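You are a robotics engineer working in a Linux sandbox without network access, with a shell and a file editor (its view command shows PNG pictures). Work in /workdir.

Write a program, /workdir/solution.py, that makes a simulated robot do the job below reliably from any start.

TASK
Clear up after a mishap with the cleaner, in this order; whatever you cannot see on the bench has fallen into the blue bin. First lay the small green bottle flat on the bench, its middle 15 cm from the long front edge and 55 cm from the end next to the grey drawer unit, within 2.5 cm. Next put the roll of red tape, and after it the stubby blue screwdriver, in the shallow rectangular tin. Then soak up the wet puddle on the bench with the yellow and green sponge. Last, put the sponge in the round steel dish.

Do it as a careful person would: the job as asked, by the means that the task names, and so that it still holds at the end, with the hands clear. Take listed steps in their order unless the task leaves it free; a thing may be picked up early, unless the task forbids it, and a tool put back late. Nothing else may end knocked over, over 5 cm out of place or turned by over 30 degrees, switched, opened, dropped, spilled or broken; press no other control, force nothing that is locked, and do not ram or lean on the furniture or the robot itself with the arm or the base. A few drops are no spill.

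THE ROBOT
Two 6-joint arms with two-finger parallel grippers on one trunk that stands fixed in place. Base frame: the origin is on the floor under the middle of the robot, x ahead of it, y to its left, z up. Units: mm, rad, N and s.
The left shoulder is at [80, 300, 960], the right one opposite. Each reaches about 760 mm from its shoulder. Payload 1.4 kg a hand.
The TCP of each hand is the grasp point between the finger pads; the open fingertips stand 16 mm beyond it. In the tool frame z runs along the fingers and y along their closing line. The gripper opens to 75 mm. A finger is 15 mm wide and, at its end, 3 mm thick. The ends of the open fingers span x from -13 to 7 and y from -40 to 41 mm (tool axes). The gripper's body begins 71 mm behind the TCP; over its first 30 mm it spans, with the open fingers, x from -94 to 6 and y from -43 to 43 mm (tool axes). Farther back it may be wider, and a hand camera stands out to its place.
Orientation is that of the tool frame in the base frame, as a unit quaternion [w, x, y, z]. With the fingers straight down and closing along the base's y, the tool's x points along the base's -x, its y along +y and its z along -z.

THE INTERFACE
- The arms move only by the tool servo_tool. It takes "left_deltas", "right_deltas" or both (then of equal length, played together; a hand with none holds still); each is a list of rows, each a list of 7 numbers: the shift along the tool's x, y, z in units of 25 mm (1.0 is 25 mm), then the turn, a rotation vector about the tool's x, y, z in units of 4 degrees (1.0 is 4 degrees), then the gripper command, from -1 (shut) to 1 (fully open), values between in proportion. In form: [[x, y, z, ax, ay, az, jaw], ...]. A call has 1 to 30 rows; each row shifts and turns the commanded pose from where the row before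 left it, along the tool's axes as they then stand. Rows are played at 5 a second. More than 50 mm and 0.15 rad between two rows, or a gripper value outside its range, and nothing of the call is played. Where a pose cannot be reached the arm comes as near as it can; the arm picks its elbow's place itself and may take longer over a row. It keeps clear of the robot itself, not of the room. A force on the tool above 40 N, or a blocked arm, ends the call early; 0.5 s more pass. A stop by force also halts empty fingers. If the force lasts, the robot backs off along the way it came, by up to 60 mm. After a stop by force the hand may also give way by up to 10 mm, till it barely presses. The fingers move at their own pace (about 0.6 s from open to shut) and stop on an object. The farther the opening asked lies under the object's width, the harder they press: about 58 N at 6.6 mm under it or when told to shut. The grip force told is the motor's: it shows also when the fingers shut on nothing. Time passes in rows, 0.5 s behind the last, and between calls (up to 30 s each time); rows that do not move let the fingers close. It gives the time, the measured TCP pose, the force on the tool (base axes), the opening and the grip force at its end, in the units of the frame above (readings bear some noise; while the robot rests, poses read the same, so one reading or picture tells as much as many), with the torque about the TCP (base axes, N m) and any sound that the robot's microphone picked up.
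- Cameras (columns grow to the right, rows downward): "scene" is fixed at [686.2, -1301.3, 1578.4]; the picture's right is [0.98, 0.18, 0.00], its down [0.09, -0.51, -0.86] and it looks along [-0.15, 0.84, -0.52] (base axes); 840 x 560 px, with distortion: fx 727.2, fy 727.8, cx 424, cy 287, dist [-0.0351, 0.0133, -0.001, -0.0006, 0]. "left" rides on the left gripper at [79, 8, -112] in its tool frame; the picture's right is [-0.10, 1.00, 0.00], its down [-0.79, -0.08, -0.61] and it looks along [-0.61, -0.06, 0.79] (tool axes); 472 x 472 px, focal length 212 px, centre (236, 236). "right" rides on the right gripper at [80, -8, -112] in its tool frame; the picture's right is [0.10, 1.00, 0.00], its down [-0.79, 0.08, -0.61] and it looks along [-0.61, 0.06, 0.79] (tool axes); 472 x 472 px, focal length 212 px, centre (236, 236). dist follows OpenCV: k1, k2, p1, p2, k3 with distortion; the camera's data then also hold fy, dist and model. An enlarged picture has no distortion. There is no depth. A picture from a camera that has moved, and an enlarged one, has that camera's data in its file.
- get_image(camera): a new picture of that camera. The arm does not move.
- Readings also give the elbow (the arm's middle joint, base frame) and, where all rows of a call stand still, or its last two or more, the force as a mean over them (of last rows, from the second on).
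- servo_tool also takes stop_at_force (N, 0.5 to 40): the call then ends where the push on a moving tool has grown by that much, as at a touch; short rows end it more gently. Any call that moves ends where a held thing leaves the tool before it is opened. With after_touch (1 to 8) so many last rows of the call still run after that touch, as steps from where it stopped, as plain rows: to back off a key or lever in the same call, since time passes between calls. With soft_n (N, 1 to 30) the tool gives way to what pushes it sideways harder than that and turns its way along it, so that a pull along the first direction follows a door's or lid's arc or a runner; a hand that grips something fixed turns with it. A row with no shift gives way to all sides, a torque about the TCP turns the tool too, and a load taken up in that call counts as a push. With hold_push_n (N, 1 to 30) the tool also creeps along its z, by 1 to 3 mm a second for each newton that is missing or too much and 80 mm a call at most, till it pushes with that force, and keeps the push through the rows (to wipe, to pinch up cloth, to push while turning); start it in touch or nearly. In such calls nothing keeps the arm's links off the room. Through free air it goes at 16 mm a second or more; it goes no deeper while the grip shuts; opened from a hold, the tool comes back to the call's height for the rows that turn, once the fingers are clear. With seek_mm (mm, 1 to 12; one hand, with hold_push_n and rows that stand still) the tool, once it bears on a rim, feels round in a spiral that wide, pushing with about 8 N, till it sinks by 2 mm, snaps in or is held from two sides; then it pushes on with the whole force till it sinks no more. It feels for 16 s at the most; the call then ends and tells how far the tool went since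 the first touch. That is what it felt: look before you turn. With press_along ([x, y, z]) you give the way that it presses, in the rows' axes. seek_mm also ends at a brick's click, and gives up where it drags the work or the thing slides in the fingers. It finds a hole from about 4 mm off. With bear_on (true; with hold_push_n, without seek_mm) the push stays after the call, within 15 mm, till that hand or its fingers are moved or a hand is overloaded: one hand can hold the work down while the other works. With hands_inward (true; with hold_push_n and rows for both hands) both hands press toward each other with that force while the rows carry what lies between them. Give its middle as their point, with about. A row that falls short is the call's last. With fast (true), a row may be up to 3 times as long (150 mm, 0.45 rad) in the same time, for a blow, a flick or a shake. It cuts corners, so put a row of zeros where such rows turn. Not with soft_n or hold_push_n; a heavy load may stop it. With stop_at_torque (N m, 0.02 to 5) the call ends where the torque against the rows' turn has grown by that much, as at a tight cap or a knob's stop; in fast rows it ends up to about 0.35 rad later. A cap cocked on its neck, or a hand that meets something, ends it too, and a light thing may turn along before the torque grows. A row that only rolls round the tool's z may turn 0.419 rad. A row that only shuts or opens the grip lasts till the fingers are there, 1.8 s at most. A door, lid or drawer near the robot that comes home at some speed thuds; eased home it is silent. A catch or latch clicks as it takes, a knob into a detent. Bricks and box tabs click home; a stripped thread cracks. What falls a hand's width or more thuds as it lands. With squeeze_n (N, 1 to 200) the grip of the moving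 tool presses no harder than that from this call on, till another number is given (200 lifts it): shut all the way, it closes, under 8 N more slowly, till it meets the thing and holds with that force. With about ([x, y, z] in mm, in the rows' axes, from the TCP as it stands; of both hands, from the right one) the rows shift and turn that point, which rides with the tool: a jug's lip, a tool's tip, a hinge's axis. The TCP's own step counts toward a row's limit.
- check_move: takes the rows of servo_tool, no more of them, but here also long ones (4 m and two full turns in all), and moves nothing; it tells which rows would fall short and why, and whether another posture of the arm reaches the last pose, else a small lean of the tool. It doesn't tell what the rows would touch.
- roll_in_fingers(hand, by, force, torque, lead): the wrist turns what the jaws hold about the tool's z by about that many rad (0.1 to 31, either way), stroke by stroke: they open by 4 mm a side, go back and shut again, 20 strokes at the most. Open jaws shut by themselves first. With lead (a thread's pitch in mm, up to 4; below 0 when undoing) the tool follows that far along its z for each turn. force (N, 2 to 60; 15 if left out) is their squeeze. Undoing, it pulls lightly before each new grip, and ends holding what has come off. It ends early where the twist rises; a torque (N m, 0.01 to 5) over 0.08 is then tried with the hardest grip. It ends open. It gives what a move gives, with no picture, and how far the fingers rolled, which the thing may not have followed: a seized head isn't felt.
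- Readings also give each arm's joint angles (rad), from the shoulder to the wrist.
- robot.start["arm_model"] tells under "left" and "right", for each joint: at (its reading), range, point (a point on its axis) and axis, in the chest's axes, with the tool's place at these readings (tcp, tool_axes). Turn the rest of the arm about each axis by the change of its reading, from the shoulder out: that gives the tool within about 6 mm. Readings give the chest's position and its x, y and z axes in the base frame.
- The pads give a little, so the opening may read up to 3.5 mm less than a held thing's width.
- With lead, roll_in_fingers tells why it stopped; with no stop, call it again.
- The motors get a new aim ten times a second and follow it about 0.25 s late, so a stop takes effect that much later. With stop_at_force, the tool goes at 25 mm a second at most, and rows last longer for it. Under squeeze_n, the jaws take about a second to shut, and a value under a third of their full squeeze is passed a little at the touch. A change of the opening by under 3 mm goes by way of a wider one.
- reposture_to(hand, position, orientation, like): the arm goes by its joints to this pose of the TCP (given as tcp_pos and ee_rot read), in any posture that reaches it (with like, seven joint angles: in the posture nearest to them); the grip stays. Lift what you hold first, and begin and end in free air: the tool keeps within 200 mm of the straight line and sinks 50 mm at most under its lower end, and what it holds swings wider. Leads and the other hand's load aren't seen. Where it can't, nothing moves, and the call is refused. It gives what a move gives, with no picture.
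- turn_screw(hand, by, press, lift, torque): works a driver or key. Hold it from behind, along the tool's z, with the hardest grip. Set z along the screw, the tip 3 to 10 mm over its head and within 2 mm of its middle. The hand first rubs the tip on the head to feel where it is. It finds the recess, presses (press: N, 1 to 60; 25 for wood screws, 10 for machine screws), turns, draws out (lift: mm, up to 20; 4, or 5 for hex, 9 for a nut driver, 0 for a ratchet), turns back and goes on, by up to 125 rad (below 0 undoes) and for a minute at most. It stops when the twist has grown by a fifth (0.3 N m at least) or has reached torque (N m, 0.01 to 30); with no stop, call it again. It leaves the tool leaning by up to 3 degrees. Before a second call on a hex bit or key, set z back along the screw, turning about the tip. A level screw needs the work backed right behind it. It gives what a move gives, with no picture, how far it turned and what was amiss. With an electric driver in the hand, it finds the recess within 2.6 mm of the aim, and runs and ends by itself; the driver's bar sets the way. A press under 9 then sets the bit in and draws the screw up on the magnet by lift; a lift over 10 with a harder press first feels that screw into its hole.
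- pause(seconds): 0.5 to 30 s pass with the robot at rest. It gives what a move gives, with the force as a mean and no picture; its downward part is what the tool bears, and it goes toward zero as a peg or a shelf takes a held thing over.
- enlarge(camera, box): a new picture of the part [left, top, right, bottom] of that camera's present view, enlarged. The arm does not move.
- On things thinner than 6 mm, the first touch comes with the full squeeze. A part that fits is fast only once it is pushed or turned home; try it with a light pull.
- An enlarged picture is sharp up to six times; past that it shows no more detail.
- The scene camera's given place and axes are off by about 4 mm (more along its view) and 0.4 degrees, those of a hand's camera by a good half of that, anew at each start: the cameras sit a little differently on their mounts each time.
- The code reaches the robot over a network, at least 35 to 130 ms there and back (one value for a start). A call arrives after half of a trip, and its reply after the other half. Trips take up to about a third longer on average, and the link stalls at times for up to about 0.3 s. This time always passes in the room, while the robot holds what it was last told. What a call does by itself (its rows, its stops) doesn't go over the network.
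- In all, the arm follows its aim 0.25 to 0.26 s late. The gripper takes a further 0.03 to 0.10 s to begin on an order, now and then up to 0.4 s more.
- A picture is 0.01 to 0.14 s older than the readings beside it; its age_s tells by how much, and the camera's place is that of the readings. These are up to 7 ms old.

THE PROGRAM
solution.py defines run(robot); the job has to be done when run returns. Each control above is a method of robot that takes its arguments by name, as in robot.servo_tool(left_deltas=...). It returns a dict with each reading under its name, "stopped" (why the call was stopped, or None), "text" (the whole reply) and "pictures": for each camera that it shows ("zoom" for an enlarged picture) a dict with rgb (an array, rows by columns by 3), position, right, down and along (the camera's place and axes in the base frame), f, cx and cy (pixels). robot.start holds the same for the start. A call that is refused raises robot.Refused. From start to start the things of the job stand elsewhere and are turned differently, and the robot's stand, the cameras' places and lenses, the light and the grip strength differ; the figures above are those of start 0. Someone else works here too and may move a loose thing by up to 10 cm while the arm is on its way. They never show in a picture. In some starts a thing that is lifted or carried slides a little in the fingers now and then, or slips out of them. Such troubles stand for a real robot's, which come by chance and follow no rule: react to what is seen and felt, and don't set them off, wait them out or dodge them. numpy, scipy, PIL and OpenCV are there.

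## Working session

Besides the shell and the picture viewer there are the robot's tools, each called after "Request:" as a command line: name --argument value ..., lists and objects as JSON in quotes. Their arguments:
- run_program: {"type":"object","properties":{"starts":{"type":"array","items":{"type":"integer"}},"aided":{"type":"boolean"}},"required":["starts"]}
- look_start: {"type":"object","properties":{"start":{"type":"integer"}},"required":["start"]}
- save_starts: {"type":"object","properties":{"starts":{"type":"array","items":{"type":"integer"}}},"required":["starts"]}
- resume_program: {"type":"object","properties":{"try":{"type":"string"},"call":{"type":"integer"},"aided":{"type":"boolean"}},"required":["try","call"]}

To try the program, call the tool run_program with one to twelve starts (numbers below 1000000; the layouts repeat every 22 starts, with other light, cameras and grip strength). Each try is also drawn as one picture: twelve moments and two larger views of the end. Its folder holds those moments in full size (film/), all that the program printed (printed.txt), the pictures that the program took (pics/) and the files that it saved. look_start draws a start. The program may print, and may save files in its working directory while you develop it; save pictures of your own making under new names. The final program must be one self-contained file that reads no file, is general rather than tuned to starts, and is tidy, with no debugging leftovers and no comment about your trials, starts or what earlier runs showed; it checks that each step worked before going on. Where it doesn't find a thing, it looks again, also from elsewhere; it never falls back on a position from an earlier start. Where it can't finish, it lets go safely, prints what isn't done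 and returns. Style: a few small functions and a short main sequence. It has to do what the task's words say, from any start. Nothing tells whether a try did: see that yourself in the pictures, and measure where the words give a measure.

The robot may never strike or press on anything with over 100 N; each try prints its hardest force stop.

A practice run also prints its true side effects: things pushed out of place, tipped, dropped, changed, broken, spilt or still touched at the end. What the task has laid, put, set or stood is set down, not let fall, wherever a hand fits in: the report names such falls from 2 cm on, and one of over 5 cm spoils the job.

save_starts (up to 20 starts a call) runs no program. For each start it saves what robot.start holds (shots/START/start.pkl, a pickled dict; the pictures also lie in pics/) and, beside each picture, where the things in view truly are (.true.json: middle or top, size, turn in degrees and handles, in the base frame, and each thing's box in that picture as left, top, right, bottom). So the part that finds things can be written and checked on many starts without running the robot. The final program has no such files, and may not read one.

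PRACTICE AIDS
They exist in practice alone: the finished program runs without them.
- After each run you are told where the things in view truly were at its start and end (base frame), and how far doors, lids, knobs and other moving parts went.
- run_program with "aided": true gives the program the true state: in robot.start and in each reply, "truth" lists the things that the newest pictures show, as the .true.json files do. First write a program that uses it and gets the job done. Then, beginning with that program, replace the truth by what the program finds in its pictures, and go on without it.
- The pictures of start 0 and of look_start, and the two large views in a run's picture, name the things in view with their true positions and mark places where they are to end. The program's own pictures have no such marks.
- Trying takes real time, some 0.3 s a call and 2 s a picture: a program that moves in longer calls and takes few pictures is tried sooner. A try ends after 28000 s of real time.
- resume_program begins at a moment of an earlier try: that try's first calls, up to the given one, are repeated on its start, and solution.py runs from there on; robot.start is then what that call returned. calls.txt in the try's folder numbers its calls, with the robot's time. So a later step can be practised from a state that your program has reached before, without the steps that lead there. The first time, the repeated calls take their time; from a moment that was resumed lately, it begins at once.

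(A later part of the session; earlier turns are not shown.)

```bash
cd /workdir; cat build.sh; cat p3_task.py; cat dev_wall.py
```

```text
#!/bin/bash
# usage: build.sh task_part [dev]
cd /workdir
if [ "$2" = dev ]; then cat p1_see.py p2_move.py $1 dev.py > solution.py
else cat p1_see.py p2_move.py $1 | grep -v '^\s*note(' > solution.py; fi
python3 -m py_compile solution.py && wc -l solution.py


# ---------------------------------------------------------------- choosing grips and places
# A spot is a row (x, y, z, yaw) for a thing's foot; a stance adds how the hand rolls about its x.

@dataclass
class Hold:
    thing: Thing
    grip: Grip
    flip: int   # 0 or 180: which way round the hand is
    pitch: int  # how far the hand leans, about the closing line
    shift: tuple = (0, 0, 0)  # how far the thing is seen to sit from where it was meant to

    def hand(self, stances):
        """The hand's pose for each stance."""
        yaw, roll = stances[..., 3], stances[..., 4]
        angles = np.stack([yaw + self.flip, roll, np.full_like(yaw, -self.pitch)], -1)
        axes = Rotation.from_euler("ZXY", angles, degrees=True).as_matrix() @ DOWN
        point = turn(yaw) @ np.subtract(self.grip.point, self.shift)
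        return stances[..., :3] + point - self.grip.short * axes[..., 2], axes

    def cost(self, arm, stances, obstacles):
        """For each stance, how near the hand comes to the arm's limits, to other things and to the floor."""
        tcp, axes = self.hand(stances)
        stretch, spin = arm.spare_reach(tcp, axes)
        finger, other_finger, *bodies = hand_bodies(self.grip.opening)
        bodies.append(np.r_[finger, other_finger])  # nothing else may get between the jaws
        lowest = (np.vstack(bodies) @ axes[:, 2].T).min(0) + tcp[:, 2] - stances[:, 2]
        cost = (10 * np.exp(-stretch / 6) + 10 * np.exp(-spin / 3) + 4 * np.exp(-lowest / 3)
                + ((self.pitch - 22) / 25) ** 2 + (stances[:, 4] / 20) ** 2 + abs(self.grip.point[0]) / 10)
        able = cost < max(200, cost.min() * 2)
        near = obstacles[np.linalg.norm(obstacles - tcp.mean(0), axis=1) < 170 + np.ptp(tcp, axis=0).max()]
        cost[able] += 20 * np.exp(-gaps(bodies, tcp[able], axes[able], near) / 5)
        return cost

    def best_stance(self, arm, spots, costs, rolls, obstacles):
        """Cost and stance of the best of the spots, for the thing and the hand together."""
        stances = np.c_[np.repeat(spots, len(rolls), 0), np.tile(rolls, len(spots))]
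        costs = np.repeat(costs, len(rolls)) + self.cost(arm, stances, obstacles)
        return costs.min(), stances[costs.argmin()]


def gaps(bodies, origins, axes, obstacles):
    """For each pose, the least distance from convex bodies to obstacle points; below 0 if they overlap."""
    local = ((obstacles - origins[:, None]) @ axes).astype(np.float32)
    hulls = (np.unique(ConvexHull(body).equations.round(3), axis=0).astype(np.float32) for body in bodies)
    return np.min([(local @ hull[:, :-1].T + hull[:, -1]).max(2).min(1, initial=99) for hull in hulls], 0)


def walls(but, drops=(0, 14, 35, 60)):
    """Points round the top of each thing that stands about, and down its sides."""
    points = []
    for thing in (thing for thing in THINGS if thing.pose and thing is not but):
        for part in (thing.placed(part) for _, part in thing.form.parts):
            hull = np.array([(*p[:2], part[:, 2].max()) for p in part[ConvexHull(part[:, :2]).vertices]])
            points += [np.linspace(a, b, int(np.linalg.norm(b - a) / 7) + 1, endpoint=False) - drop * UP
                       for a, b in zip(hull, np.roll(hull, -1, 0)) for drop in drops]
    points = np.vstack(points)
    points = points[np.unique((points / 5).round(), axis=0, return_index=True)[1]]
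    return points[points[:, 2] > BENCH_Z]


def spots_round(pose, xs, ys, yaws):
    """Spots on a grid in the frame of a pose."""
    local = box(xs, ys, [0], yaws)
    return np.c_[local[:, :3] @ turn(pose[1]).T + [*pose[0][:2], support_z(pose[0])], local[:, 3] + pose[1]]


@dataclass
class Errand:
    """A thing, the arm that moves it, and where it is to go."""
    arm: Arm
    thing: Thing
    spots: callable       # gives the spots that would do
    vessel: Thing = None
    avoid: tuple = ()     # arrays of further points to keep it off
    slide: float = 12     # how high it is while it slides home in the vessel
    misses: int = 0       # picks in a row that went wrong

    def roomy_spots(self):
        """The spots, with a cost for how tight they are; on the bench, the best few of each yaw."""
        spots = self.spots()
        if self.vessel:
            return spots, np.zeros(len(spots))
        obstacles = np.vstack([walls(self.thing, [0]), *self.avoid])[:, :2]
        near = obstacles[cdist(obstacles, spots[:, :2]).min(1) < 110]
        room = gaps([self.thing.corners[:, :2]], spots[:, :2], turn(spots[:, 3])[:, :2, :2], near)
        room = np.minimum(room, inset(spots[:, :3]) - 50)
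        by_yaw = [np.flatnonzero(spots[:, 3] == yaw) for yaw in np.unique(spots[:, 3])]
        best = np.concatenate([group[room[group].argsort()[-6:]] for group in by_yaw])
        return spots[best], 20 * np.exp(-room[best] / 15)

    def plan(self, holds):
        """Of (cost, stance at the pick, hold) in rising order, the best with a stance at the place added."""
        places, obstacles, best = self.roomy_spots(), walls(self.thing), (np.inf,)
        for pick_cost, pick, hold in holds:
            if pick_cost < best[0]:
                rolls = range(-24, 25, 6) if self.thing.symmetry == 360 else [0]
                cost, place = hold.best_stance(self.arm, *places, rolls, obstacles)
                best = min(best, (pick_cost + cost, pick, hold, place), key=first)
        note("plan", self, best)
        return best[1:]

    def place(self):
        """The best stance for the thing as it is held."""
        return self.plan([(0, None, self.arm.hold)])[2]


def ways_to_pick(arm, thing, grips=()):
    """(cost, stance, hold) for each hold, the best first."""
    spots = spots_round(thing.pose, [0], [0], [0] if thing.symmetry else range(0, 360, 10))
    holds = [Hold(thing, *choice) for choice in product(grips or thing.form.grips, (0, 180), range(0, 56, 5))]
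    choices = spots, np.zeros(len(spots)), range(-27, 28, 3), walls(thing)
    return sorted([(*hold.best_stance(arm, *choices), hold) for hold in holds], key=first)


# ---------------------------------------------------------------- looking, picking and placing

def tie_survey():
    pairs = [(a, b) for a, b in combinations(VIEWS, 2) if np.linalg.norm(a.tcp - b.tcp) < 450]
    for view in VIEWS:
        view.find_marks()
    links = [link for a, b in pairs for link in common_marks(b, [a], 60)]
    for view in VIEWS:
        view.error = np.zeros(6)
    align(VIEWS, links, 4, 3)


def survey(left, right):
    """Look over the whole bench, tie the views together and find its edges and what stands on it."""
    for arm, bearings in ((right, (30, 0, -32)), (left, (-30, 0, 32))):
        for bearing in bearings:
            arm.go_above(arm.lookout(bearing), 230)
            arm.views.append(arm.view())
    VIEWS[:] = right.views + left.views
    tie_survey()
    EDGES.append(find_edge(np.array([1.0, 0, 0])))
    EDGES.append(find_edge(turn(-90) @ EDGES[0][0]))
    tie_survey()
    left.calibrate()
    right.calibrate()
    for thing, arm, views in ((BIN, right, VIEWS[:3]), (TIN, right, VIEWS[:3]),
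                              (DISH, left, VIEWS[3:]), (SPONGE, left, [VIEWS[0], *VIEWS[3:]])):
        if not spot(thing, views, arm.lookout(0, 400), 330):
            find(arm, thing)


def places_to_look(arm, thing):
    """Where a thing was, then the bin, then all round; a doubtful match is followed up at once.

    A second round is lenient, for a thing that has fallen may lie askew.
    """
    points = [pose[0] for pose in (thing.pose, BIN.pose) if pose] + arm.search_points()
    for lenient, point in product((False, True), points):
        if thing.glimpse is not None:
            yield thing.glimpse, lenient
        yield point, lenient


def find(arm, thing):
    """Look till the thing is found, and renew the poses of its neighbours too."""
    for point, lenient in places_to_look(arm, thing):
        arm.go_above(point, aside=(0, 0, 80, -80)[arm.setbacks % 4])
        view = arm.look()
        if spot(thing, [view], point, 150, lenient):
            for other in THINGS:
                foot = (other.pose or BIN.pose or thing.pose)[0]
                if other is not thing and not arm.hold and np.linalg.norm(foot - thing.pose[0]) < 150:
                    spot(other, [view], foot, 110)
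            return
    raise Unfinished(f"the {thing.name} is nowhere to be seen")


def come_down(errand, stance, hold, heights, allowed):
    """Lower the hand to its stance, with a look before each of these heights. After a miss, aim a little aside."""
    arm, thing = errand.arm, errand.thing
    arm.set_jaws(hold.grip.opening)
    arm.travel(*hold.hand(stance))
    for height in heights:
        stance = follow(arm, thing, stance)
        tcp, axes = hold.hand(stance)
        tcp += (0, 4, -4)[errand.misses % 3] * axes[:, 1]
        arm.settle(tcp + height * (UP - axes[2, 1] * axes[:, 1]), axes)
    errand.misses += 1
    arm.settle(tcp, axes, 8, allowed, touch=9 if thing is SPONGE else 4.5)
    return tcp, axes


def rake(errand, way, distance):
    """Draw the thing along the jaws' closing line, in the sense nearer to way; the pick then starts anew."""
    thing, (tcp, axes) = errand.thing, errand.arm.pose()
    across = axes[:, 1] * [1, 1, 0]
    shift = distance * across * np.sign(way @ across)
    errand.arm.move(tcp + shift, axes, 6)
    thing.pose, errand.misses = (thing.pose[0] + 0.6 * shift, thing.pose[1]), 0
    raise Setback(f"the {thing.name} had to be drawn to a better place")


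def roll_from_wall(errand):
    """If a round thing lies too near the bin's wall for a finger, roll it out with the tips of the shut hand."""
    thing, grip = errand.thing, errand.thing.form.grips[0]
    for side in np.array([[0, 1, 0], [0, -1, 0]]):
        beside = thing.placed(grip.point + side * (grip.opening / 2 + 10 + 3 * errand.misses))
        if inside(BIN, beside) != inside(BIN, thing.pose[0]):
            on_top = Grip(grip.point + grip.width * (0.13 * side + 0.32 * UP), 0, 0, 16, 0)
            _, stance, hold = ways_to_pick(errand.arm, thing, [on_top])[0]
            come_down(errand, stance, hold, [22], 18)
            rake(errand, thing.pose[0] - beside, 40)


def pick_up(errand):
    """Grip the thing, lift it and feel that it is in the hand. After each miss, a higher grip will do."""
    arm, thing = errand.arm, errand.thing
    if thing in (BOTTLE, DRIVER):
        roll_from_wall(errand)
    stance, hold, _ = errand.plan(ways_to_pick(arm, thing))
    tcp, axes = come_down(errand, stance, hold, [45, 25], 9 + 2 * errand.misses)
    if thing is SPONGE and abs(stance[4]) > 10 > arm.spare_reach(tcp, axes)[0]:
        rake(errand, arm.shoulder - tcp, 58)  # at the limit of reach, rolled jaws would tip it over
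    arm.set_jaws(0, squeeze_n=hold.grip.squeeze)
    arm.hold, arm.load = hold, [(thing.placed(thing.corners) - tcp) @ axes]
    arm.check_hold()
    errand.misses = arm.setbacks = 0
    arm.rise()
    arm.check_hold()


def follow(arm, thing, stance):
    """The stance, moved along with a thing as a new view shows it. In the end the view from above wins."""
    foot, yaw = thing.pose
    if not confirm(thing, arm.look()) and arm.setbacks % 4 != 3:
        raise Setback(f"the {thing.name} is not where it was")
    return np.r_[thing.placed((stance[:3] - foot) @ turn(yaw)), stance[3] + thing.pose[1] - yaw, stance[4]]


def see_how_held(arm, stance):
    """A ring swivels as the jaws shut on its wall: see where it sits, as if it were down already."""
    hold, (tcp, axes), (goal, goal_axes) = arm.hold, arm.read_pose(), arm.hold.hand(stance)
    view, matches = arm.view(with_load=True), []
    for sunk in (-4, 0, 4):
        view.error = np.r_[goal + sunk * UP - tcp, Rotation.from_matrix(goal_axes @ axes.T).as_rotvec(degrees=True)]
        matches.append(refine(view, hold.thing, stance[:3], 0))
    score, (foot, _) = max(matches, key=first)
    if score > hold.thing.sure:
        hold.shift += (foot - stance[:3]) * [1, 1, 0] @ turn(stance[3])
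    note("held", [(round(m[0], 2), ((m[1][0] - stance[:3]) @ turn(stance[3]))[:2]) for m in matches])


def set_down(errand):
    """Lower the held thing clear of a vessel's walls, slide it home, and let go if it is low enough."""
    arm, vessel, way_in = errand.arm, errand.vessel, np.zeros(3)
    if vessel:
        find(arm, vessel)
    stance = errand.place()
    tcp, axes = arm.hold.hand(stance)
    arm.travel(tcp, axes)
    arm.look()
    arm.settle(tcp + 60 * UP, axes)
    if vessel:
        stance = follow(arm, vessel, stance)
        way_in[:2] = turn(vessel.pose[1])[:2, :2] @ np.clip(-vessel.local(stance[:3])[:2], -9, 9)
    else:
        arm.look()
    if not errand.thing.symmetry:
        see_how_held(arm, stance)
    arm.check_hold()
    tcp, axes = arm.hold.hand(stance)
    home = tcp if arm.setbacks else tcp - way_in / 3  # at first, snug against the walls
    arm.settle(tcp + way_in + 45 * UP, axes)
    arm.settle(tcp + way_in + (errand.slide + 3) * UP, axes, 8)
    if np.linalg.norm(way_in) > 5:
        arm.settle(home + (errand.slide - 3) * UP, axes, 4)
    arm.settle(home - 3 * UP, axes, 8, allowed=12 + 7 * arm.setbacks)
    arm.let_go()
    errand.thing.pose, arm.setbacks = (stance[:3], stance[3]), 0


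def run_errand(errand, arrived):
    """Pick and place till a look from above shows the thing in place; it grows less fussy with each go."""
    arm, placed = errand.arm, 0
    for _ in range(10):
        try:
            if not arm.hold:
                find(arm, errand.thing)
                fell = arm.setbacks in (1, 2)  # even if it fell into place, it is to be set down properly
                if arrived(placed) and not fell:
                    return
                pick_up(errand)
            set_down(errand)
            placed += 1
        except Setback as setback:
            arm.recover(setback)
    raise Unfinished(f"the {errand.thing.name} could not be put in its place")


# ---------------------------------------------------------------- the job

def bottle_goal():
    """Where the bottle's middle is to lie, and the yaw of the bench."""
    (front, front_offset), (end, end_offset) = EDGES
    point = front * (front_offset + GOAL_FROM_FRONT) + end * (end_offset + GOAL_FROM_END) + BENCH_Z * UP
    return point, np.degrees(np.arctan2(front[1], front[0]))


def off_goal(thing):
    return np.linalg.norm(thing.pose[0] - bottle_goal()[0])


def look_for_puddle(arms, views):
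    puddle = find_puddle(views)
    for arm, point in [(arm, point) for arm in arms for point in arm.search_points()]:
        if puddle is None:
            arm.go_above(point)
            puddle = find_puddle([arm.look()])
    if puddle is None:
        raise Unfinished("the puddle is nowhere to be seen")
    note("puddle", puddle)
    return puddle


def park_sponge(arm, puddle):
    """See that the sponge lies on a free part of the bench, well away from the bottle's place."""
    spots = spots_round(bottle_goal(), (-60, -30, 0), range(200, 481, 20), range(0, 360, 15))
    run_errand(Errand(arm, SPONGE, lambda: spots, avoid=(puddle[::10],)), lambda _: off_goal(SPONGE) > 170)
    arm.rest()


def lay_bottle(arm, puddle):
    """Aim a little wide of the puddle, to leave room for the sponge."""
    goal, yaw = bottle_goal()
    away = goal - puddle.mean(0)
    spots = spots_round((goal + 9 * away / np.linalg.norm(away), yaw), [0], [0], range(0, 360, 5))
    run_errand(Errand(arm, BOTTLE, lambda: spots, avoid=(puddle[::10],)),
               lambda placed: off_goal(BOTTLE) < min(13 + 2 * placed, 20))


def driver_spots(corners):
    """Spots with the handle in one of these corners of the tin and the shaft toward its other end."""
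    return np.vstack([spots_round(TIN.pose, [33 * x], [13 * y], 90 + 90 * x + x * y * np.arange(-10, 41, 10))
                      for x, y in corners])


def tin_tape(arm):
    """The screwdriver fits only with the tape right in the corner across from its handle."""
    if not DRIVER.pose:
        find(arm, DRIVER)
    handle = Errand(arm, DRIVER, lambda: driver_spots(box((-1, 1), (-1, 1))), TIN).plan(ways_to_pick(arm, DRIVER))[2]
    x, y, _ = -np.sign(TIN.local(handle[:3])) * TAPE_CORNER
    run_errand(Errand(arm, TAPE, lambda: spots_round(TIN.pose, [x], [y], range(0, 360, 10)), TIN),
               lambda placed: (abs(TIN.local(TAPE.pose[0]) - [x, y, 4]) < min(5 * placed ** 3, 60)).all()
               and inside(TIN, TAPE.pose[0], 25))


def tin_driver(arm):
    corner = -np.sign(TIN.local(TAPE.pose[0])[:2])
    run_errand(Errand(arm, DRIVER, lambda: driver_spots([corner]), TIN, slide=24),
               lambda _: inside(TIN, DRIVER.pose[0], 5))
    arm.rest()


def dab_stances(arm, wet, yaw):
    """A few stances that bring all wet points well under the sponge, as far as things nearby allow."""
    spots = spots_round((wet.mean(0), yaw), range(-60, 61, 3), range(-60, 61, 3), [0])
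    stances, obstacles = np.c_[spots, np.zeros(len(spots))], walls(SPONGE)
    near = obstacles[np.linalg.norm(obstacles - wet.mean(0), axis=1) < 190]
    room = gaps(hand_bodies(arm.read("opening")) + arm.load, *arm.hold.hand(stances), near)
    stances, room = stances[room >= min(8, room.max())], room[room >= min(8, room.max())]
    depth = (SPONGE.corners.max(0) - abs((wet[::3] - stances[:, None, :3]) @ turn(yaw)))[..., :2].min(2)
    covered = depth >= np.clip(depth.max(0) - 2, -6, 12)
    while covered.any():
        best = (covered.sum(1) + room / 200).argmax()
        note("dab", stances[best], "room %.0f" % room[best], covered[best].sum(), "of", covered.shape[1], "least depth %.0f" % depth.max(0).min())
        yield stances[best]
        covered = covered[:, ~covered[best]]


def dab(errand, wet):
    """Press the held sponge on the wet points, spot by spot."""
    arm, over = errand.arm, errand.place()
    arm.travel(*arm.hold.hand(over))
    arm.look()
    for stance in dab_stances(arm, wet, over[3]):
        tcp, axes = arm.hold.hand(stance)
        arm.settle(tcp + 18 * UP, axes)
        arm.press(5, 14)
        arm.check_hold()
        arm.move(arm.pose()[0] + 35 * UP, axes, 10)


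def views_of(arm, puddle):
    """Two views, so that what the hand hides in one shows in the other."""
    for aside in (0, 150):
        arm.go_above(puddle.mean(0), 170, aside)
        yield arm.look()


def still_wet(arm, puddle):
    """The points in and about the puddle's place that look wet."""
    points = grid(puddle.mean(0), 150, 2, BENCH_Z)
    level = wetness(list(views_of(arm, puddle)), points, 12)
    near = cdist(points.reshape(-1, 3), puddle[::10]).min(1).reshape(level.shape) < 50
    wet = cv2.morphologyEx((near & (level > 0.23)).astype(np.uint8), cv2.MORPH_OPEN, np.ones((3, 3)))
    note("wet", level, wet)
    return points[wet > 0]


def soak_up(arm, puddle):
    """See where the puddle has run to, and dab till no more than drops are left; the sponge stays in the hand."""
    wet = puddle = look_for_puddle([arm], list(views_of(arm, puddle)))
    errand = Errand(arm, SPONGE, lambda: spots_round((puddle.mean(0), 0), [0], [0], range(0, 360, 10)))
    for go in range(10):
        try:
            if arm.hold and go % 3 == 2:  # it may sit askew in the hand
                park_sponge(arm, puddle)
            if not arm.hold:
                find(arm, SPONGE)
                pick_up(errand)
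            dab(errand, wet)
            wet = still_wet(arm, puddle)
            if len(wet) <= 0.005 * go * len(puddle):
                return
        except Setback as setback:
            arm.recover(setback)
    raise Unfinished("the bench stays wet")


def dish_sponge(arm):
    run_errand(Errand(arm, SPONGE, lambda: spots_round(DISH.pose, [0], [0], range(0, 360, 10)), DISH),
               lambda _: inside(DISH, SPONGE.pose[0], 45))
    arm.rest()


def check_bottle(arm, puddle):
    """A round bottle rolls at a touch, so look at it once more."""
    find(arm, BOTTLE)
    if off_goal(BOTTLE) > 20:
        lay_bottle(arm, puddle)
    arm.rest()


def run(robot):
    left, right = arms = Arm(robot, "left"), Arm(robot, "right")
    to_do = {"clear the bottle's place": lambda: park_sponge(left, puddle),
             "lay the bottle flat": lambda: lay_bottle(right, puddle),
             "put the tape in the tin": lambda: tin_tape(right),
             "put the screwdriver in the tin": lambda: tin_driver(right),
             "soak up the puddle": lambda: soak_up(left, puddle),
             "put the sponge in the dish": lambda: dish_sponge(left),
             "check the bottle": lambda: check_bottle(right, puddle)}
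    try:
        survey(left, right)
        puddle = look_for_puddle(arms, VIEWS)
        for name in list(to_do):
            to_do[name]()
            del to_do[name]
    except Exception as trouble:
        print(f"Stopped, because {trouble}. Not done: {', '.join(to_do)}.")
        for arm in arms:
            with suppress(Setback, robot.Refused):
                arm.give_up()


# ======== practice only: let bottle and screwdriver fall by the bin's walls, and pick them up again
_set_down=set_down;RNG=[]
def drop_by_wall(errand):
    arm,thing,rng=errand.arm,errand.thing,RNG[0]
    for _ in range(200):
        wall=rng.choice(4,p=[.45,.15,.2,.2]);r=thing.form.grips[0].width/2+rng.uniform(6,14)
        along=rng.uniform(-1,1)
        xy,yaw=[((-100+r,along*45),90),((100-r,along*45),90),((along*25,120-r),0),((along*25,-120+r),0)][wall]
        st=np.array([BIN.pose[0][0]+xy[0],BIN.pose[0][1]+xy[1],850,yaw+rng.choice([0,180])+rng.uniform(-8,8),0])
        tcp,axes=arm.hold.hand(st)
        if min(arm.spare_reach(tcp,axes))>3: break
    arm.travel(tcp,axes);arm.settle(tcp,axes);arm.set_jaws(arm.hold.grip.opening);arm.hold,arm.load=None,[];arm.rise()
    print('DROPPED',thing.name,'wall',wall);thing.pose=(np.array([*st[:2],764]),st[3]);arm.setbacks=0
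def shuffle(arm,thing,n):
    global set_down
    if not RNG: RNG.append(np.random.default_rng(int(abs(arm.robot.start['pictures']['scene']['position'][0])*100)))
    set_down=drop_by_wall
    for _ in range(n):
        run_errand(Errand(arm,thing,lambda:spots_round((BIN.pose[0],0),[0],[0],range(0,360,30)),BIN),lambda placed:placed>0)
    set_down=_set_down
def park_sponge(arm,p): arm.rest()
_lay=lay_bottle;_tin=tin_driver
def lay_bottle(arm,puddle):
    shuffle(arm,BOTTLE,2);
    spots=spots_round((TIN.pose[0]*[0,0,1]+BIN.pose[0]*[1,1,0]+[-70,400,0],0),[0],[-170],range(0,360,15))
    run_errand(Errand(arm,BOTTLE,lambda:spots),lambda placed:placed>0)
def tin_driver(arm):
    shuffle(arm,DRIVER,2);_tin(arm)
def soak_up(*a): raise Unfinished('test over')
```

```bash
cd /workdir; cat p1_see.py
```

```text
"""Clear the bench: lay the bottle down, tin the tape and the screwdriver, wipe the puddle.

The arms' readings are some degrees off, so every hand picture is first tied to the earlier
ones by the speckle of the bench top. Things are then found by matching their outlines in
top-down views, and grips are chosen for reach and clearance. Units: mm and degrees.
"""
from contextlib import suppress
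from dataclasses import dataclass
from functools import lru_cache
from itertools import combinations, product
from operator import itemgetter

import cv2
import numpy as np
from scipy.optimize import least_squares
from scipy.spatial import ConvexHull
from scipy.spatial.distance import cdist
from scipy.spatial.transform import Rotation

BENCH_Z = 760.0
GOAL_FROM_FRONT, GOAL_FROM_END = 150.0, 550.0
TAPE_CORNER = np.array([28.5, 11.5, 0])  # the tape's middle when it lies in a corner of the tin
UP = np.array([0, 0, 1.0])
first = itemgetter(0)

VIEWS = []  # the pictures that are tied to each other, those of the survey first
EDGES = []  # (inward normal, offset) of the bench's front edge and of its end by the drawers


class Setback(Exception):
    """A step went wrong and may be tried again."""


class Unfinished(Exception):
    """The job can't go on."""


# ---------------------------------------------------------------- the things

def ring(radius, z, n=24):
    a = np.linspace(0, 2 * np.pi, n, endpoint=False)
    return np.c_[radius * np.cos(a), radius * np.sin(a), np.full(n, z)]


def oblong(length, width, corner, z):
    arc = ring(corner, z) @ turn(7.5).T
    return arc + np.sign(arc) * [length / 2 - corner, width / 2 - corner, 0]


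def rod(height, *sections):
    """Points of a round body that lies along x, from its (x, radius) sections."""
    return np.vstack([ring(r, x)[:, ::-1] + [0, 0, height] for x, r in sections])


def turn(yaw):
    return Rotation.from_rotvec(np.multiply.outer(yaw, UP), degrees=True).as_matrix()


@dataclass(frozen=True)
class Grip:
    point: tuple    # between the pads, in the thing's frame; they close along its y
    width: float    # opening on the thing
    opening: float  # opening that goes round it
    short: float    # how far the TCP stays behind the point
    squeeze: float


@dataclass(eq=False)
class Form:
    """One way that a thing can lie."""
    parts: list   # (colour, corners of a convex part), painted in this order
    level: float  # height above its support of the plane in which it is matched
    grips: tuple = ()


class Thing:
    def __init__(self, name, symmetry, sure, *forms):
        self.name, self.forms, self.form = name, forms, forms[0]
        self.symmetry = symmetry  # it looks the same after this turn; 0 if round
        self.sure = sure          # match score from which it counts as found
        self.pose = None          # (place of its foot, yaw) when last seen
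        self.glimpse = None       # place of a doubtful match in the last search

    def placed(self, points, pose=None):
        foot, yaw = pose or self.pose
        return points @ turn(yaw).T + foot

    def local(self, points):
        return (points - self.pose[0]) @ turn(self.pose[1])

    @property
    def corners(self):
        return np.vstack([points for _, points in self.form.parts])


def slab(length, width, corner, height):
    return np.r_[oblong(length, width, corner, 0), oblong(length, width, corner, height)]


def screwdriver(rise, height, blue):
    """The screwdriver with its shaft propped up by this angle, and its handle's middle at this height."""
    tilt = Rotation.from_euler("y", -rise, degrees=True)
    parts = [("edge", (31, 4), (71, 4)), (blue, (-24, 8), (-15, 16)), (blue, (20, 13.5), (31, 13.5)),
             ("black", (-14, 17), (2, 17.5), (19, 13.5))]
    return Form([(colour, tilt.apply(rod(0, *sections)) + height * UP) for colour, *sections in parts],
                height, (Grip((2, 0, height), 35, 47, 7, 30),))


BIN = Thing("blue bin", 180, 0.35, Form([("blue", slab(240, 200, 12, 85))], 85))
TIN = Thing("tin", 180, 0.26, Form([("steel", np.r_[oblong(125, 92, 12, 32), oblong(123, 90, 12, 3)]),
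                                    ("rim", oblong(124, 91, 12, 32))], 32))
DISH = Thing("dish", 0, 0.22, Form([("sheen", ring(74, 42, 48)), ("rim", ring(74, 42, 48))], 42))
BOTTLE = Thing("bottle", 360, 0.35, Form([("green", rod(22, (-56, 22), (20, 22), (42, 12))),
                                          ("white", rod(22, (44, 13), (60, 13)))], 22,
                                         tuple(Grip((x, 0, 22), 44, 62, 4, 30) for x in (-10, 5))))
TAPE = Thing("tape", 0, 0.35, Form([("red", np.r_[ring(31, 0), ring(31, 19)]), (None, ring(21, 19))], 19,
                                   (Grip((0, 24, 9.5), 14, 32, 10, 30),)))
DRIVER = Thing("screwdriver", 360, 0.4,
               screwdriver(0, 16.5, "cobalt"), screwdriver(14, 17.5, "blue"), screwdriver(30, 21, "cobalt"))
SPONGE = Thing("sponge", 180, 0.52,
               Form([("foam", slab(90, 60, 6, 32))], 32, tuple(Grip((x, 0, 19), 48, 75, 5, 11) for x in (-15, 0, 15))),
               Form([("foam", slab(90, 32, 6, 62))], 40, (Grip((0, 0, 36), 31, 75, 5, 11),)))
VESSELS = BIN, TIN, DISH
THINGS = *VESSELS, SPONGE, BOTTLE, TAPE, DRIVER


def inset(points):
    """How far points lie inside the edges of the bench."""
    return np.min([points @ normal - offset for normal, offset in EDGES], 0)


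def inside(vessel, xy, margin=0):
    outline = vessel.placed(vessel.corners)[:, :2].astype(np.float32)
    return cv2.pointPolygonTest(cv2.convexHull(outline), tuple(map(float, xy[:2])), True) > margin


def support_z(xy):
    """Height of the bench, or of the floor of the vessel that stands at xy."""
    for vessel, floor in ((BIN, 4), (TIN, 4), (DISH, 12)):
        if vessel.pose and inside(vessel, xy):
            return BENCH_Z + floor
    return BENCH_Z


# ---------------------------------------------------------------- pictures

def ramp(value, off, on):
    return np.clip((value - off) / (on - off), 0, 1)


@lru_cache(8)
def colour_maps(view):
    """How well each pixel fits each named colour (0 to 1), judged against the bench's colour."""
    rgb = cv2.GaussianBlur(view.picture["rgb"].astype(np.float32), (0, 0), 0.7)
    r, g, b = np.log((rgb + 3) / view.bench).transpose(2, 0, 1)
    light, rg, bg = (r + g + b) / 3, r - g, b - g
    plain = ramp(np.maximum(abs(rg), abs(bg)), 0.24, 0.15)
    green = ramp(-rg, 0.17, 0.33) * ramp(-bg, 0.04, 0.16)
    yellow = ramp(-bg, 0.3, 0.5) * ramp(rg, 0.42, 0.3)
    metal = ramp(light, -2.0, -1.5) * plain
    sheen = ramp(cv2.GaussianBlur(rg + bg, (0, 0), 1), 0.01, 0.05) * metal
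    edge = ramp(np.hypot(cv2.Sobel(light, -1, 1, 0), cv2.Sobel(light, -1, 0, 1)), 0.15, 0.6)
    return {"green": green, "foam": np.maximum(green, yellow), "edge": edge, "rim": edge,
            "red": ramp(rg, 0.45, 0.8) * ramp(bg, -0.4, -0.25),
            "blue": ramp(b - r, 0.12, 0.3) * ramp(bg, 0.03, 0.12),
            "cobalt": ramp(bg, 0.38, 0.5),
            "white": ramp(light, -0.6, -0.3) * ramp(bg, 0.0, 0.05) * plain,
            "black": ramp(light, -0.85, -1.1) * plain,
            "sheen": sheen, "steel": np.maximum(sheen, ramp(light, -0.3, -0.6) * metal),
            "bench": ramp(light, -0.7, -0.5) * plain, "light": light, "cool": b - r}


def grid(centre, half, step, z):
    """A square of points at height z; columns run along x, rows along y."""
    ticks = np.arange(-round(half / step), round(half / step) + 1) * step
    x, y = np.meshgrid(ticks + centre[0], ticks + centre[1])
    return np.dstack([x, y, np.full_like(x, z)])


class View:
    """A hand picture, and the error (shift, turn about the TCP) of the pose read with it."""

    def __init__(self, picture, tcp, in_the_way, effects, error, earlier):
        self.picture, self.tcp, self.effects, self.error = picture, tcp, effects, error
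        self.axes = np.array([picture["right"], picture["down"], picture["along"]])
        self.centre = np.array([picture["cx"], picture["cy"]]) - 0.5
        self.free = np.ones(picture["rgb"].shape[:2], np.float32)
        for body in in_the_way:
            outline = self.project(body, np.zeros(6)).clip(-3000, 3000).astype(np.int32)
            cv2.fillConvexPoly(self.free, cv2.convexHull(outline), 0)
        self.free = cv2.erode(self.free, np.ones((9, 9)))
        pixels = picture["rgb"][self.free > 0].astype(np.float32)
        low, high = np.percentile(pixels.min(1), [80, 97])
        self.bench = np.median(pixels[(pixels.min(1) >= low) & (pixels.min(1) <= high)], 0)
        usual = np.median([view.bench for view in earlier[:3] or [self]], 0)
        if np.ptp(np.log(self.bench / usual)) > 0.09:  # no bench in sight
            self.bench = 0.8 * usual

    def frame(self, error=None):
        error = self.error if error is None else error
        twist = cv2.Rodrigues(np.radians(error[3:]))[0]
        return self.tcp + error[:3] + twist @ (self.picture["position"] - self.tcp), self.axes @ twist.T

    def project(self, points, error=None):
        eye, axes = self.frame(error)
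        q = (points - eye) @ axes.T
        return q[..., :2] / np.maximum(q[..., 2:], 1) * self.picture["f"] + self.centre

    def on_bench(self, pixels, error=None):
        eye, axes = self.frame(error)
        rays = np.c_[(pixels - self.centre) / self.picture["f"], np.ones(len(pixels))] @ axes
        return eye + rays * (BENCH_Z - eye[2]) / np.minimum(rays[:, 2:], -0.01)

    def top_down(self, points, *colours):
        """Which of the points are in plain sight, and the named colour maps there."""
        pixels = self.project(points).astype(np.float32)
        images = [self.free] + [colour_maps(self)[c] for c in colours]
        return [cv2.remap(image, pixels, None, cv2.INTER_LINEAR) for image in images]

    def find_marks(self, step=1.5):
        """SIFT features of the bench's speckle, taken from a top-down view."""
        eye, _ = self.frame()
        half = min(2.2 * (eye[2] - BENCH_Z), 480)
        points = grid(eye, half, step, BENCH_Z)
        free, bench, light = self.top_down(points, "bench", "light")
        usable = (free * bench > 0.9) & (np.linalg.norm(points[..., :2] - eye[:2], axis=2) < half)
        usable = cv2.erode((usable & (not EDGES or inset(points) > 5)).astype(np.uint8), np.ones((5, 5)))
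        speckle = np.clip(128 + 900.0 * usable * (light - local_mean(light, usable, 10 / step)), 0, 255)
        sift = cv2.SIFT_create(1500, contrastThreshold=0.02)
        keys = list({k.pt: k for k in sift.detect(speckle.astype(np.uint8), usable)}.values())
        for key in keys:
            key.angle = 0
        keys, self.descriptors = sift.compute(speckle.astype(np.uint8), keys)
        self.marks = self.project(np.array([(*k.pt, 0) for k in keys]).reshape(-1, 3) * step + points[0, 0])


def local_mean(image, weight, sigma):
    weight = weight.astype(np.float32)
    return cv2.GaussianBlur(image * weight, (0, 0), sigma) / (cv2.GaussianBlur(weight, (0, 0), sigma) + 1e-4)


def common_marks(view, others, most=120):
    """Links (other view, view, pixels there, pixels here) by bench marks that fit one plane."""
    here, pairs = view.on_bench(view.marks)[:, :2], []
    for k, other in enumerate(others):
        if min(len(view.marks), len(other.marks)) >= 12:
            there = other.on_bench(other.marks)[:, :2]
            near = (cdist(there, here) < 70).astype(np.uint8)
            rivals = cv2.BFMatcher().knnMatch(other.descriptors, view.descriptors, 2, mask=near)
            pairs += [(k, m[0].queryIdx, m[0].trainIdx, *there[m[0].queryIdx]) for m in rivals
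                      if len(m) == 2 and m[0].distance < 0.8 * m[1].distance]
    if len(pairs) < 12:
        return []
    pairs, there = np.array(pairs)[:, :3].astype(int), np.array(pairs)[:, 3:]
    _, fits = cv2.findHomography(there, here[pairs[:, 2]], cv2.RANSAC, 2.0)
    if fits is None or len(set(pairs[fits.ravel() > 0, 2])) < 12:
        return []
    which, theirs, mine = np.random.default_rng(0).permutation(pairs[fits.ravel() > 0])[:most].T
    return [(others[k], view, others[k].marks[theirs[which == k]], view.marks[mine[which == k]])
            for k in set(which)]


def align(views, links, shift_sd, turn_sd):
    """Adjust the errors of these views till the linked marks agree."""
    expected = np.array([view.error for view in views])

    def misfit(change):
        change = change.reshape(-1, 6)
        for view, error in zip(views, expected + change):
            view.error = error
        gaps = [(b.project(a.on_bench(in_a)) - in_b).ravel() for a, b, in_a, in_b in links]
        return np.concatenate([(change / np.repeat([shift_sd, turn_sd], 3)).ravel()]
                              + [gap / (1 + gap ** 2) ** 0.25 for gap in gaps])

    misfit(least_squares(misfit, np.zeros(expected.size), max_nfev=20).x)


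# ---------------------------------------------------------------- finding things

def template(thing, pose, eye, step):
    """Weights for each colour: plus along the inside of the outline seen from eye, minus outside."""
    middle = pose[0] + thing.form.level * UP
    outlines = []
    for colour, points in thing.form.parts:
        rays = thing.placed(points, pose) - eye
        flat = eye + rays * (middle[2] - eye[2]) / np.minimum(rays[:, 2:], -20) - middle
        outlines.append((colour, flat[:, :2].clip(-250, 250) / step))
    half = int(max(abs(outline).max() for _, outline in outlines) + 8 / step)
    masks = {colour: np.zeros((2 * half + 1,) * 2, np.uint8) for colour, _ in outlines if colour}
    for colour, outline in outlines:
        hull = cv2.convexHull(((outline + half) * 16).astype(np.int32))
        if colour == "rim":
            cv2.polylines(masks[colour], [hull], True, 1, max(1, round(2 / step)), shift=4)
        else:
            for name, mask in masks.items():
                cv2.fillConvexPoly(mask, hull, int(name == colour), shift=4)
    weights = []
    for mask in masks.values():
        inner = (mask > 0) & (cv2.distanceTransform(mask, cv2.DIST_L2, 3) <= 9 / step)
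        outer = (mask == 0) & (cv2.distanceTransform(1 - mask, cv2.DIST_L2, 3) <= 6.5 / step)
        weights.append((inner / max(inner.sum(), 1) - outer / max(outer.sum(), 1)).astype(np.float32) / 2)
    return weights


def in_sight(view, thing, points):
    """Which points of a thing are hidden neither by the hand nor by the walls of the bin that it lies in."""
    free, eye, (*size, rim) = view.top_down(points)[0], view.frame()[0], BIN.corners.max(0)
    if thing in VESSELS or not inside(BIN, points.mean((0, 1))):
        return free
    part = np.minimum((BENCH_Z + rim - points[..., 2:]) / (eye[2] - points[..., 2:]), 1)
    return free * (abs(BIN.local(points + part * (eye - points))[..., :2]) < size).all(-1)


def best_matches(view, thing, centre, radius, yaws, step):
    """Score (up to 1) and pose of each yaw's best match within radius of centre, the best first."""
    foot = np.array([centre[0], centre[1], BENCH_Z if thing in VESSELS else support_z(centre)])
    stencils = [template(thing, (foot, yaw), view.frame()[0], step) for yaw in yaws]
    margin, reach = max(len(s[0]) for s in stencils) // 2, round(radius / step)
    points = grid(foot, (margin + reach) * step, step, foot[2] + thing.form.level)
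    _, *maps = view.top_down(points, *dict.fromkeys(colour for colour, _ in thing.form.parts if colour))
    free = in_sight(view, thing, points)
    votes, on_bench = [free * (2 * m - 1) for m in maps], inset(points[margin:-margin, margin:-margin]) > 0
    results = []
    for yaw, stencil in zip(yaws, stencils):
        cut = slice(margin - len(stencil[0]) // 2, len(free) - margin + len(stencil[0]) // 2)
        fits = [cv2.matchTemplate(vote[cut, cut], weights, cv2.TM_CCORR) for vote, weights in zip(votes, stencil)]
        _, score, _, at = cv2.minMaxLoc(np.prod(np.clip(fits, 0.03, 1), 0) ** (1 / len(fits)) * on_bench)
        results.append((score, (foot + np.append(np.array(at) - reach, 0) * step, yaw)))
    return sorted(results, key=first, reverse=True)


def refine(view, thing, foot, yaw):
    """The best match close to a pose."""
    spread = np.arange(-3, 4) if thing.symmetry else np.zeros(1)
    for radius, yaw_step, step in ((30, 5, 2), (6, 1.5, 1)):
        score, (foot, yaw) = best_matches(view, thing, foot, radius, yaw + yaw_step * spread, step)[0]
    return score, (foot, yaw)


def spot(thing, views, centre, radius, lenient=False):
    """Search views for a thing and note its pose, if found.

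    Less evidence will do where it last was and, if lenient, round about there.
    """
    last, last_form, matches = thing.pose, thing.form, []
    yaws = np.arange(0, thing.symmetry or 1, 10) + (last[1] - thing.symmetry / 2 if last else 0)
    for thing.form, view in product(thing.forms, views):
        leads = [pose for _, pose in best_matches(view, thing, centre, radius, yaws, 3)[:3]]
        for lead in filter(None, [last, *leads]):
            score, pose = refine(view, thing, *lead)
            score *= 1 if thing.form is thing.forms[0] else 0.9
            moved = np.linalg.norm(pose[0] - last[0]) if last else np.inf
            needed = 0.45 if moved < 28 else 0.6 if lenient and moved < 150 else 1
            matches.append(((score > needed * thing.sure, score), pose, thing.form))
    note("spots", thing, matches)
    (found, score), pose, form = max(matches, key=first)
    thing.pose, thing.form = (pose, form) if found else (last, last_form)
    thing.glimpse = pose[0] if not found and score > 0.6 * thing.sure else None
    return found


def confirm(thing, view):
    """Renew a thing's pose from close by, trusting a slanting view less along its line of sight.

    Tells whether it can still be where it was.
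    """
    seen = in_sight(view, thing, thing.placed(thing.corners)[None]).mean()
    score, (foot, yaw) = refine(view, thing, *thing.pose)
    note("confirm", thing, score, (foot, yaw), seen)
    sight = foot + thing.form.level * UP - view.frame()[0]
    slant = sight * [1, 1, 0] / np.linalg.norm(sight)
    shift = (np.eye(3) - np.outer(slant, slant)) @ (foot - thing.pose[0])
    if score < thing.sure * 0.4 or np.linalg.norm(shift) > 20 or abs(yaw - thing.pose[1]) > 14:
        return seen < 0.45
    thing.pose = thing.pose[0] + shift, yaw
    return True


def find_edge(inward):
    """Normal and offset of the long line, about square to inward, where the bright top begins."""
    points, rise, seen = grid([550, 0], 800, 2, BENCH_Z)[:, 250:550], 0, 0
    for view in VIEWS:
        (free_a, outer), (free_b, inner) = (view.top_down(points + side * inward, "light") for side in (-3, 3))
        rise, seen = rise + free_a * free_b * np.clip(inner - outer, -0.3, 0.3), seen + free_a * free_b
    lines = []
    for normal in (turn(angle) @ inward for angle in ([0] if EDGES else np.arange(-5, 5, 0.25))):
        sums = np.bincount((points @ normal / 2 + 1000.5).astype(int).ravel(), (rise / np.maximum(seen, 1)).ravel())
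        lines.append((sums.max(), normal, (sums.argmax() - 1000) * 2))
    strength, normal, offset = max(lines, key=first)
    if strength < 20:
        raise Unfinished("an edge of the bench is not to be seen")
    return normal, offset


def wetness(views, points, surroundings):
    """How much darker and bluer than its surroundings the bare bench looks; a puddle gives about 1."""
    bare = inset(points) > 6
    for vessel in VESSELS:
        bare &= np.linalg.norm(points - vessel.pose[0], axis=2) > np.hypot(*vessel.corners.T[:2]).max() + 10
    total, seen = 0, 0
    for view in views:
        free, bench, *maps = view.top_down(points, "bench", "cool", "light")
        usable = cv2.erode((bare & (free * bench > 0.9)).astype(np.uint8), np.ones((5, 5)))
        cool, light = (local_mean(m, usable, 1.5) - local_mean(m, usable, surroundings / 2) for m in maps)
        total, seen = total + usable * np.minimum(cool - 0.3 * light, 2 * cool) / 0.07, seen + usable
    return np.where(seen > 0, total / np.maximum(seen, 1), np.nan)


def find_puddle(views):
    """Points, 2 mm apart, of the largest wet patch in reach; None if there is none."""
    points = grid([450, 0], 700, 2, BENCH_Z)[:, 250:480]
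    wet = cv2.morphologyEx((wetness(views, points, 50) > 0.45).astype(np.uint8), cv2.MORPH_OPEN, np.ones((5, 5)))
    _, labels = cv2.connectedComponents(wet)
    sizes = np.bincount(labels.ravel(), wet.ravel())
    return points[labels == sizes.argmax()] if sizes.max() > 200 else None
```

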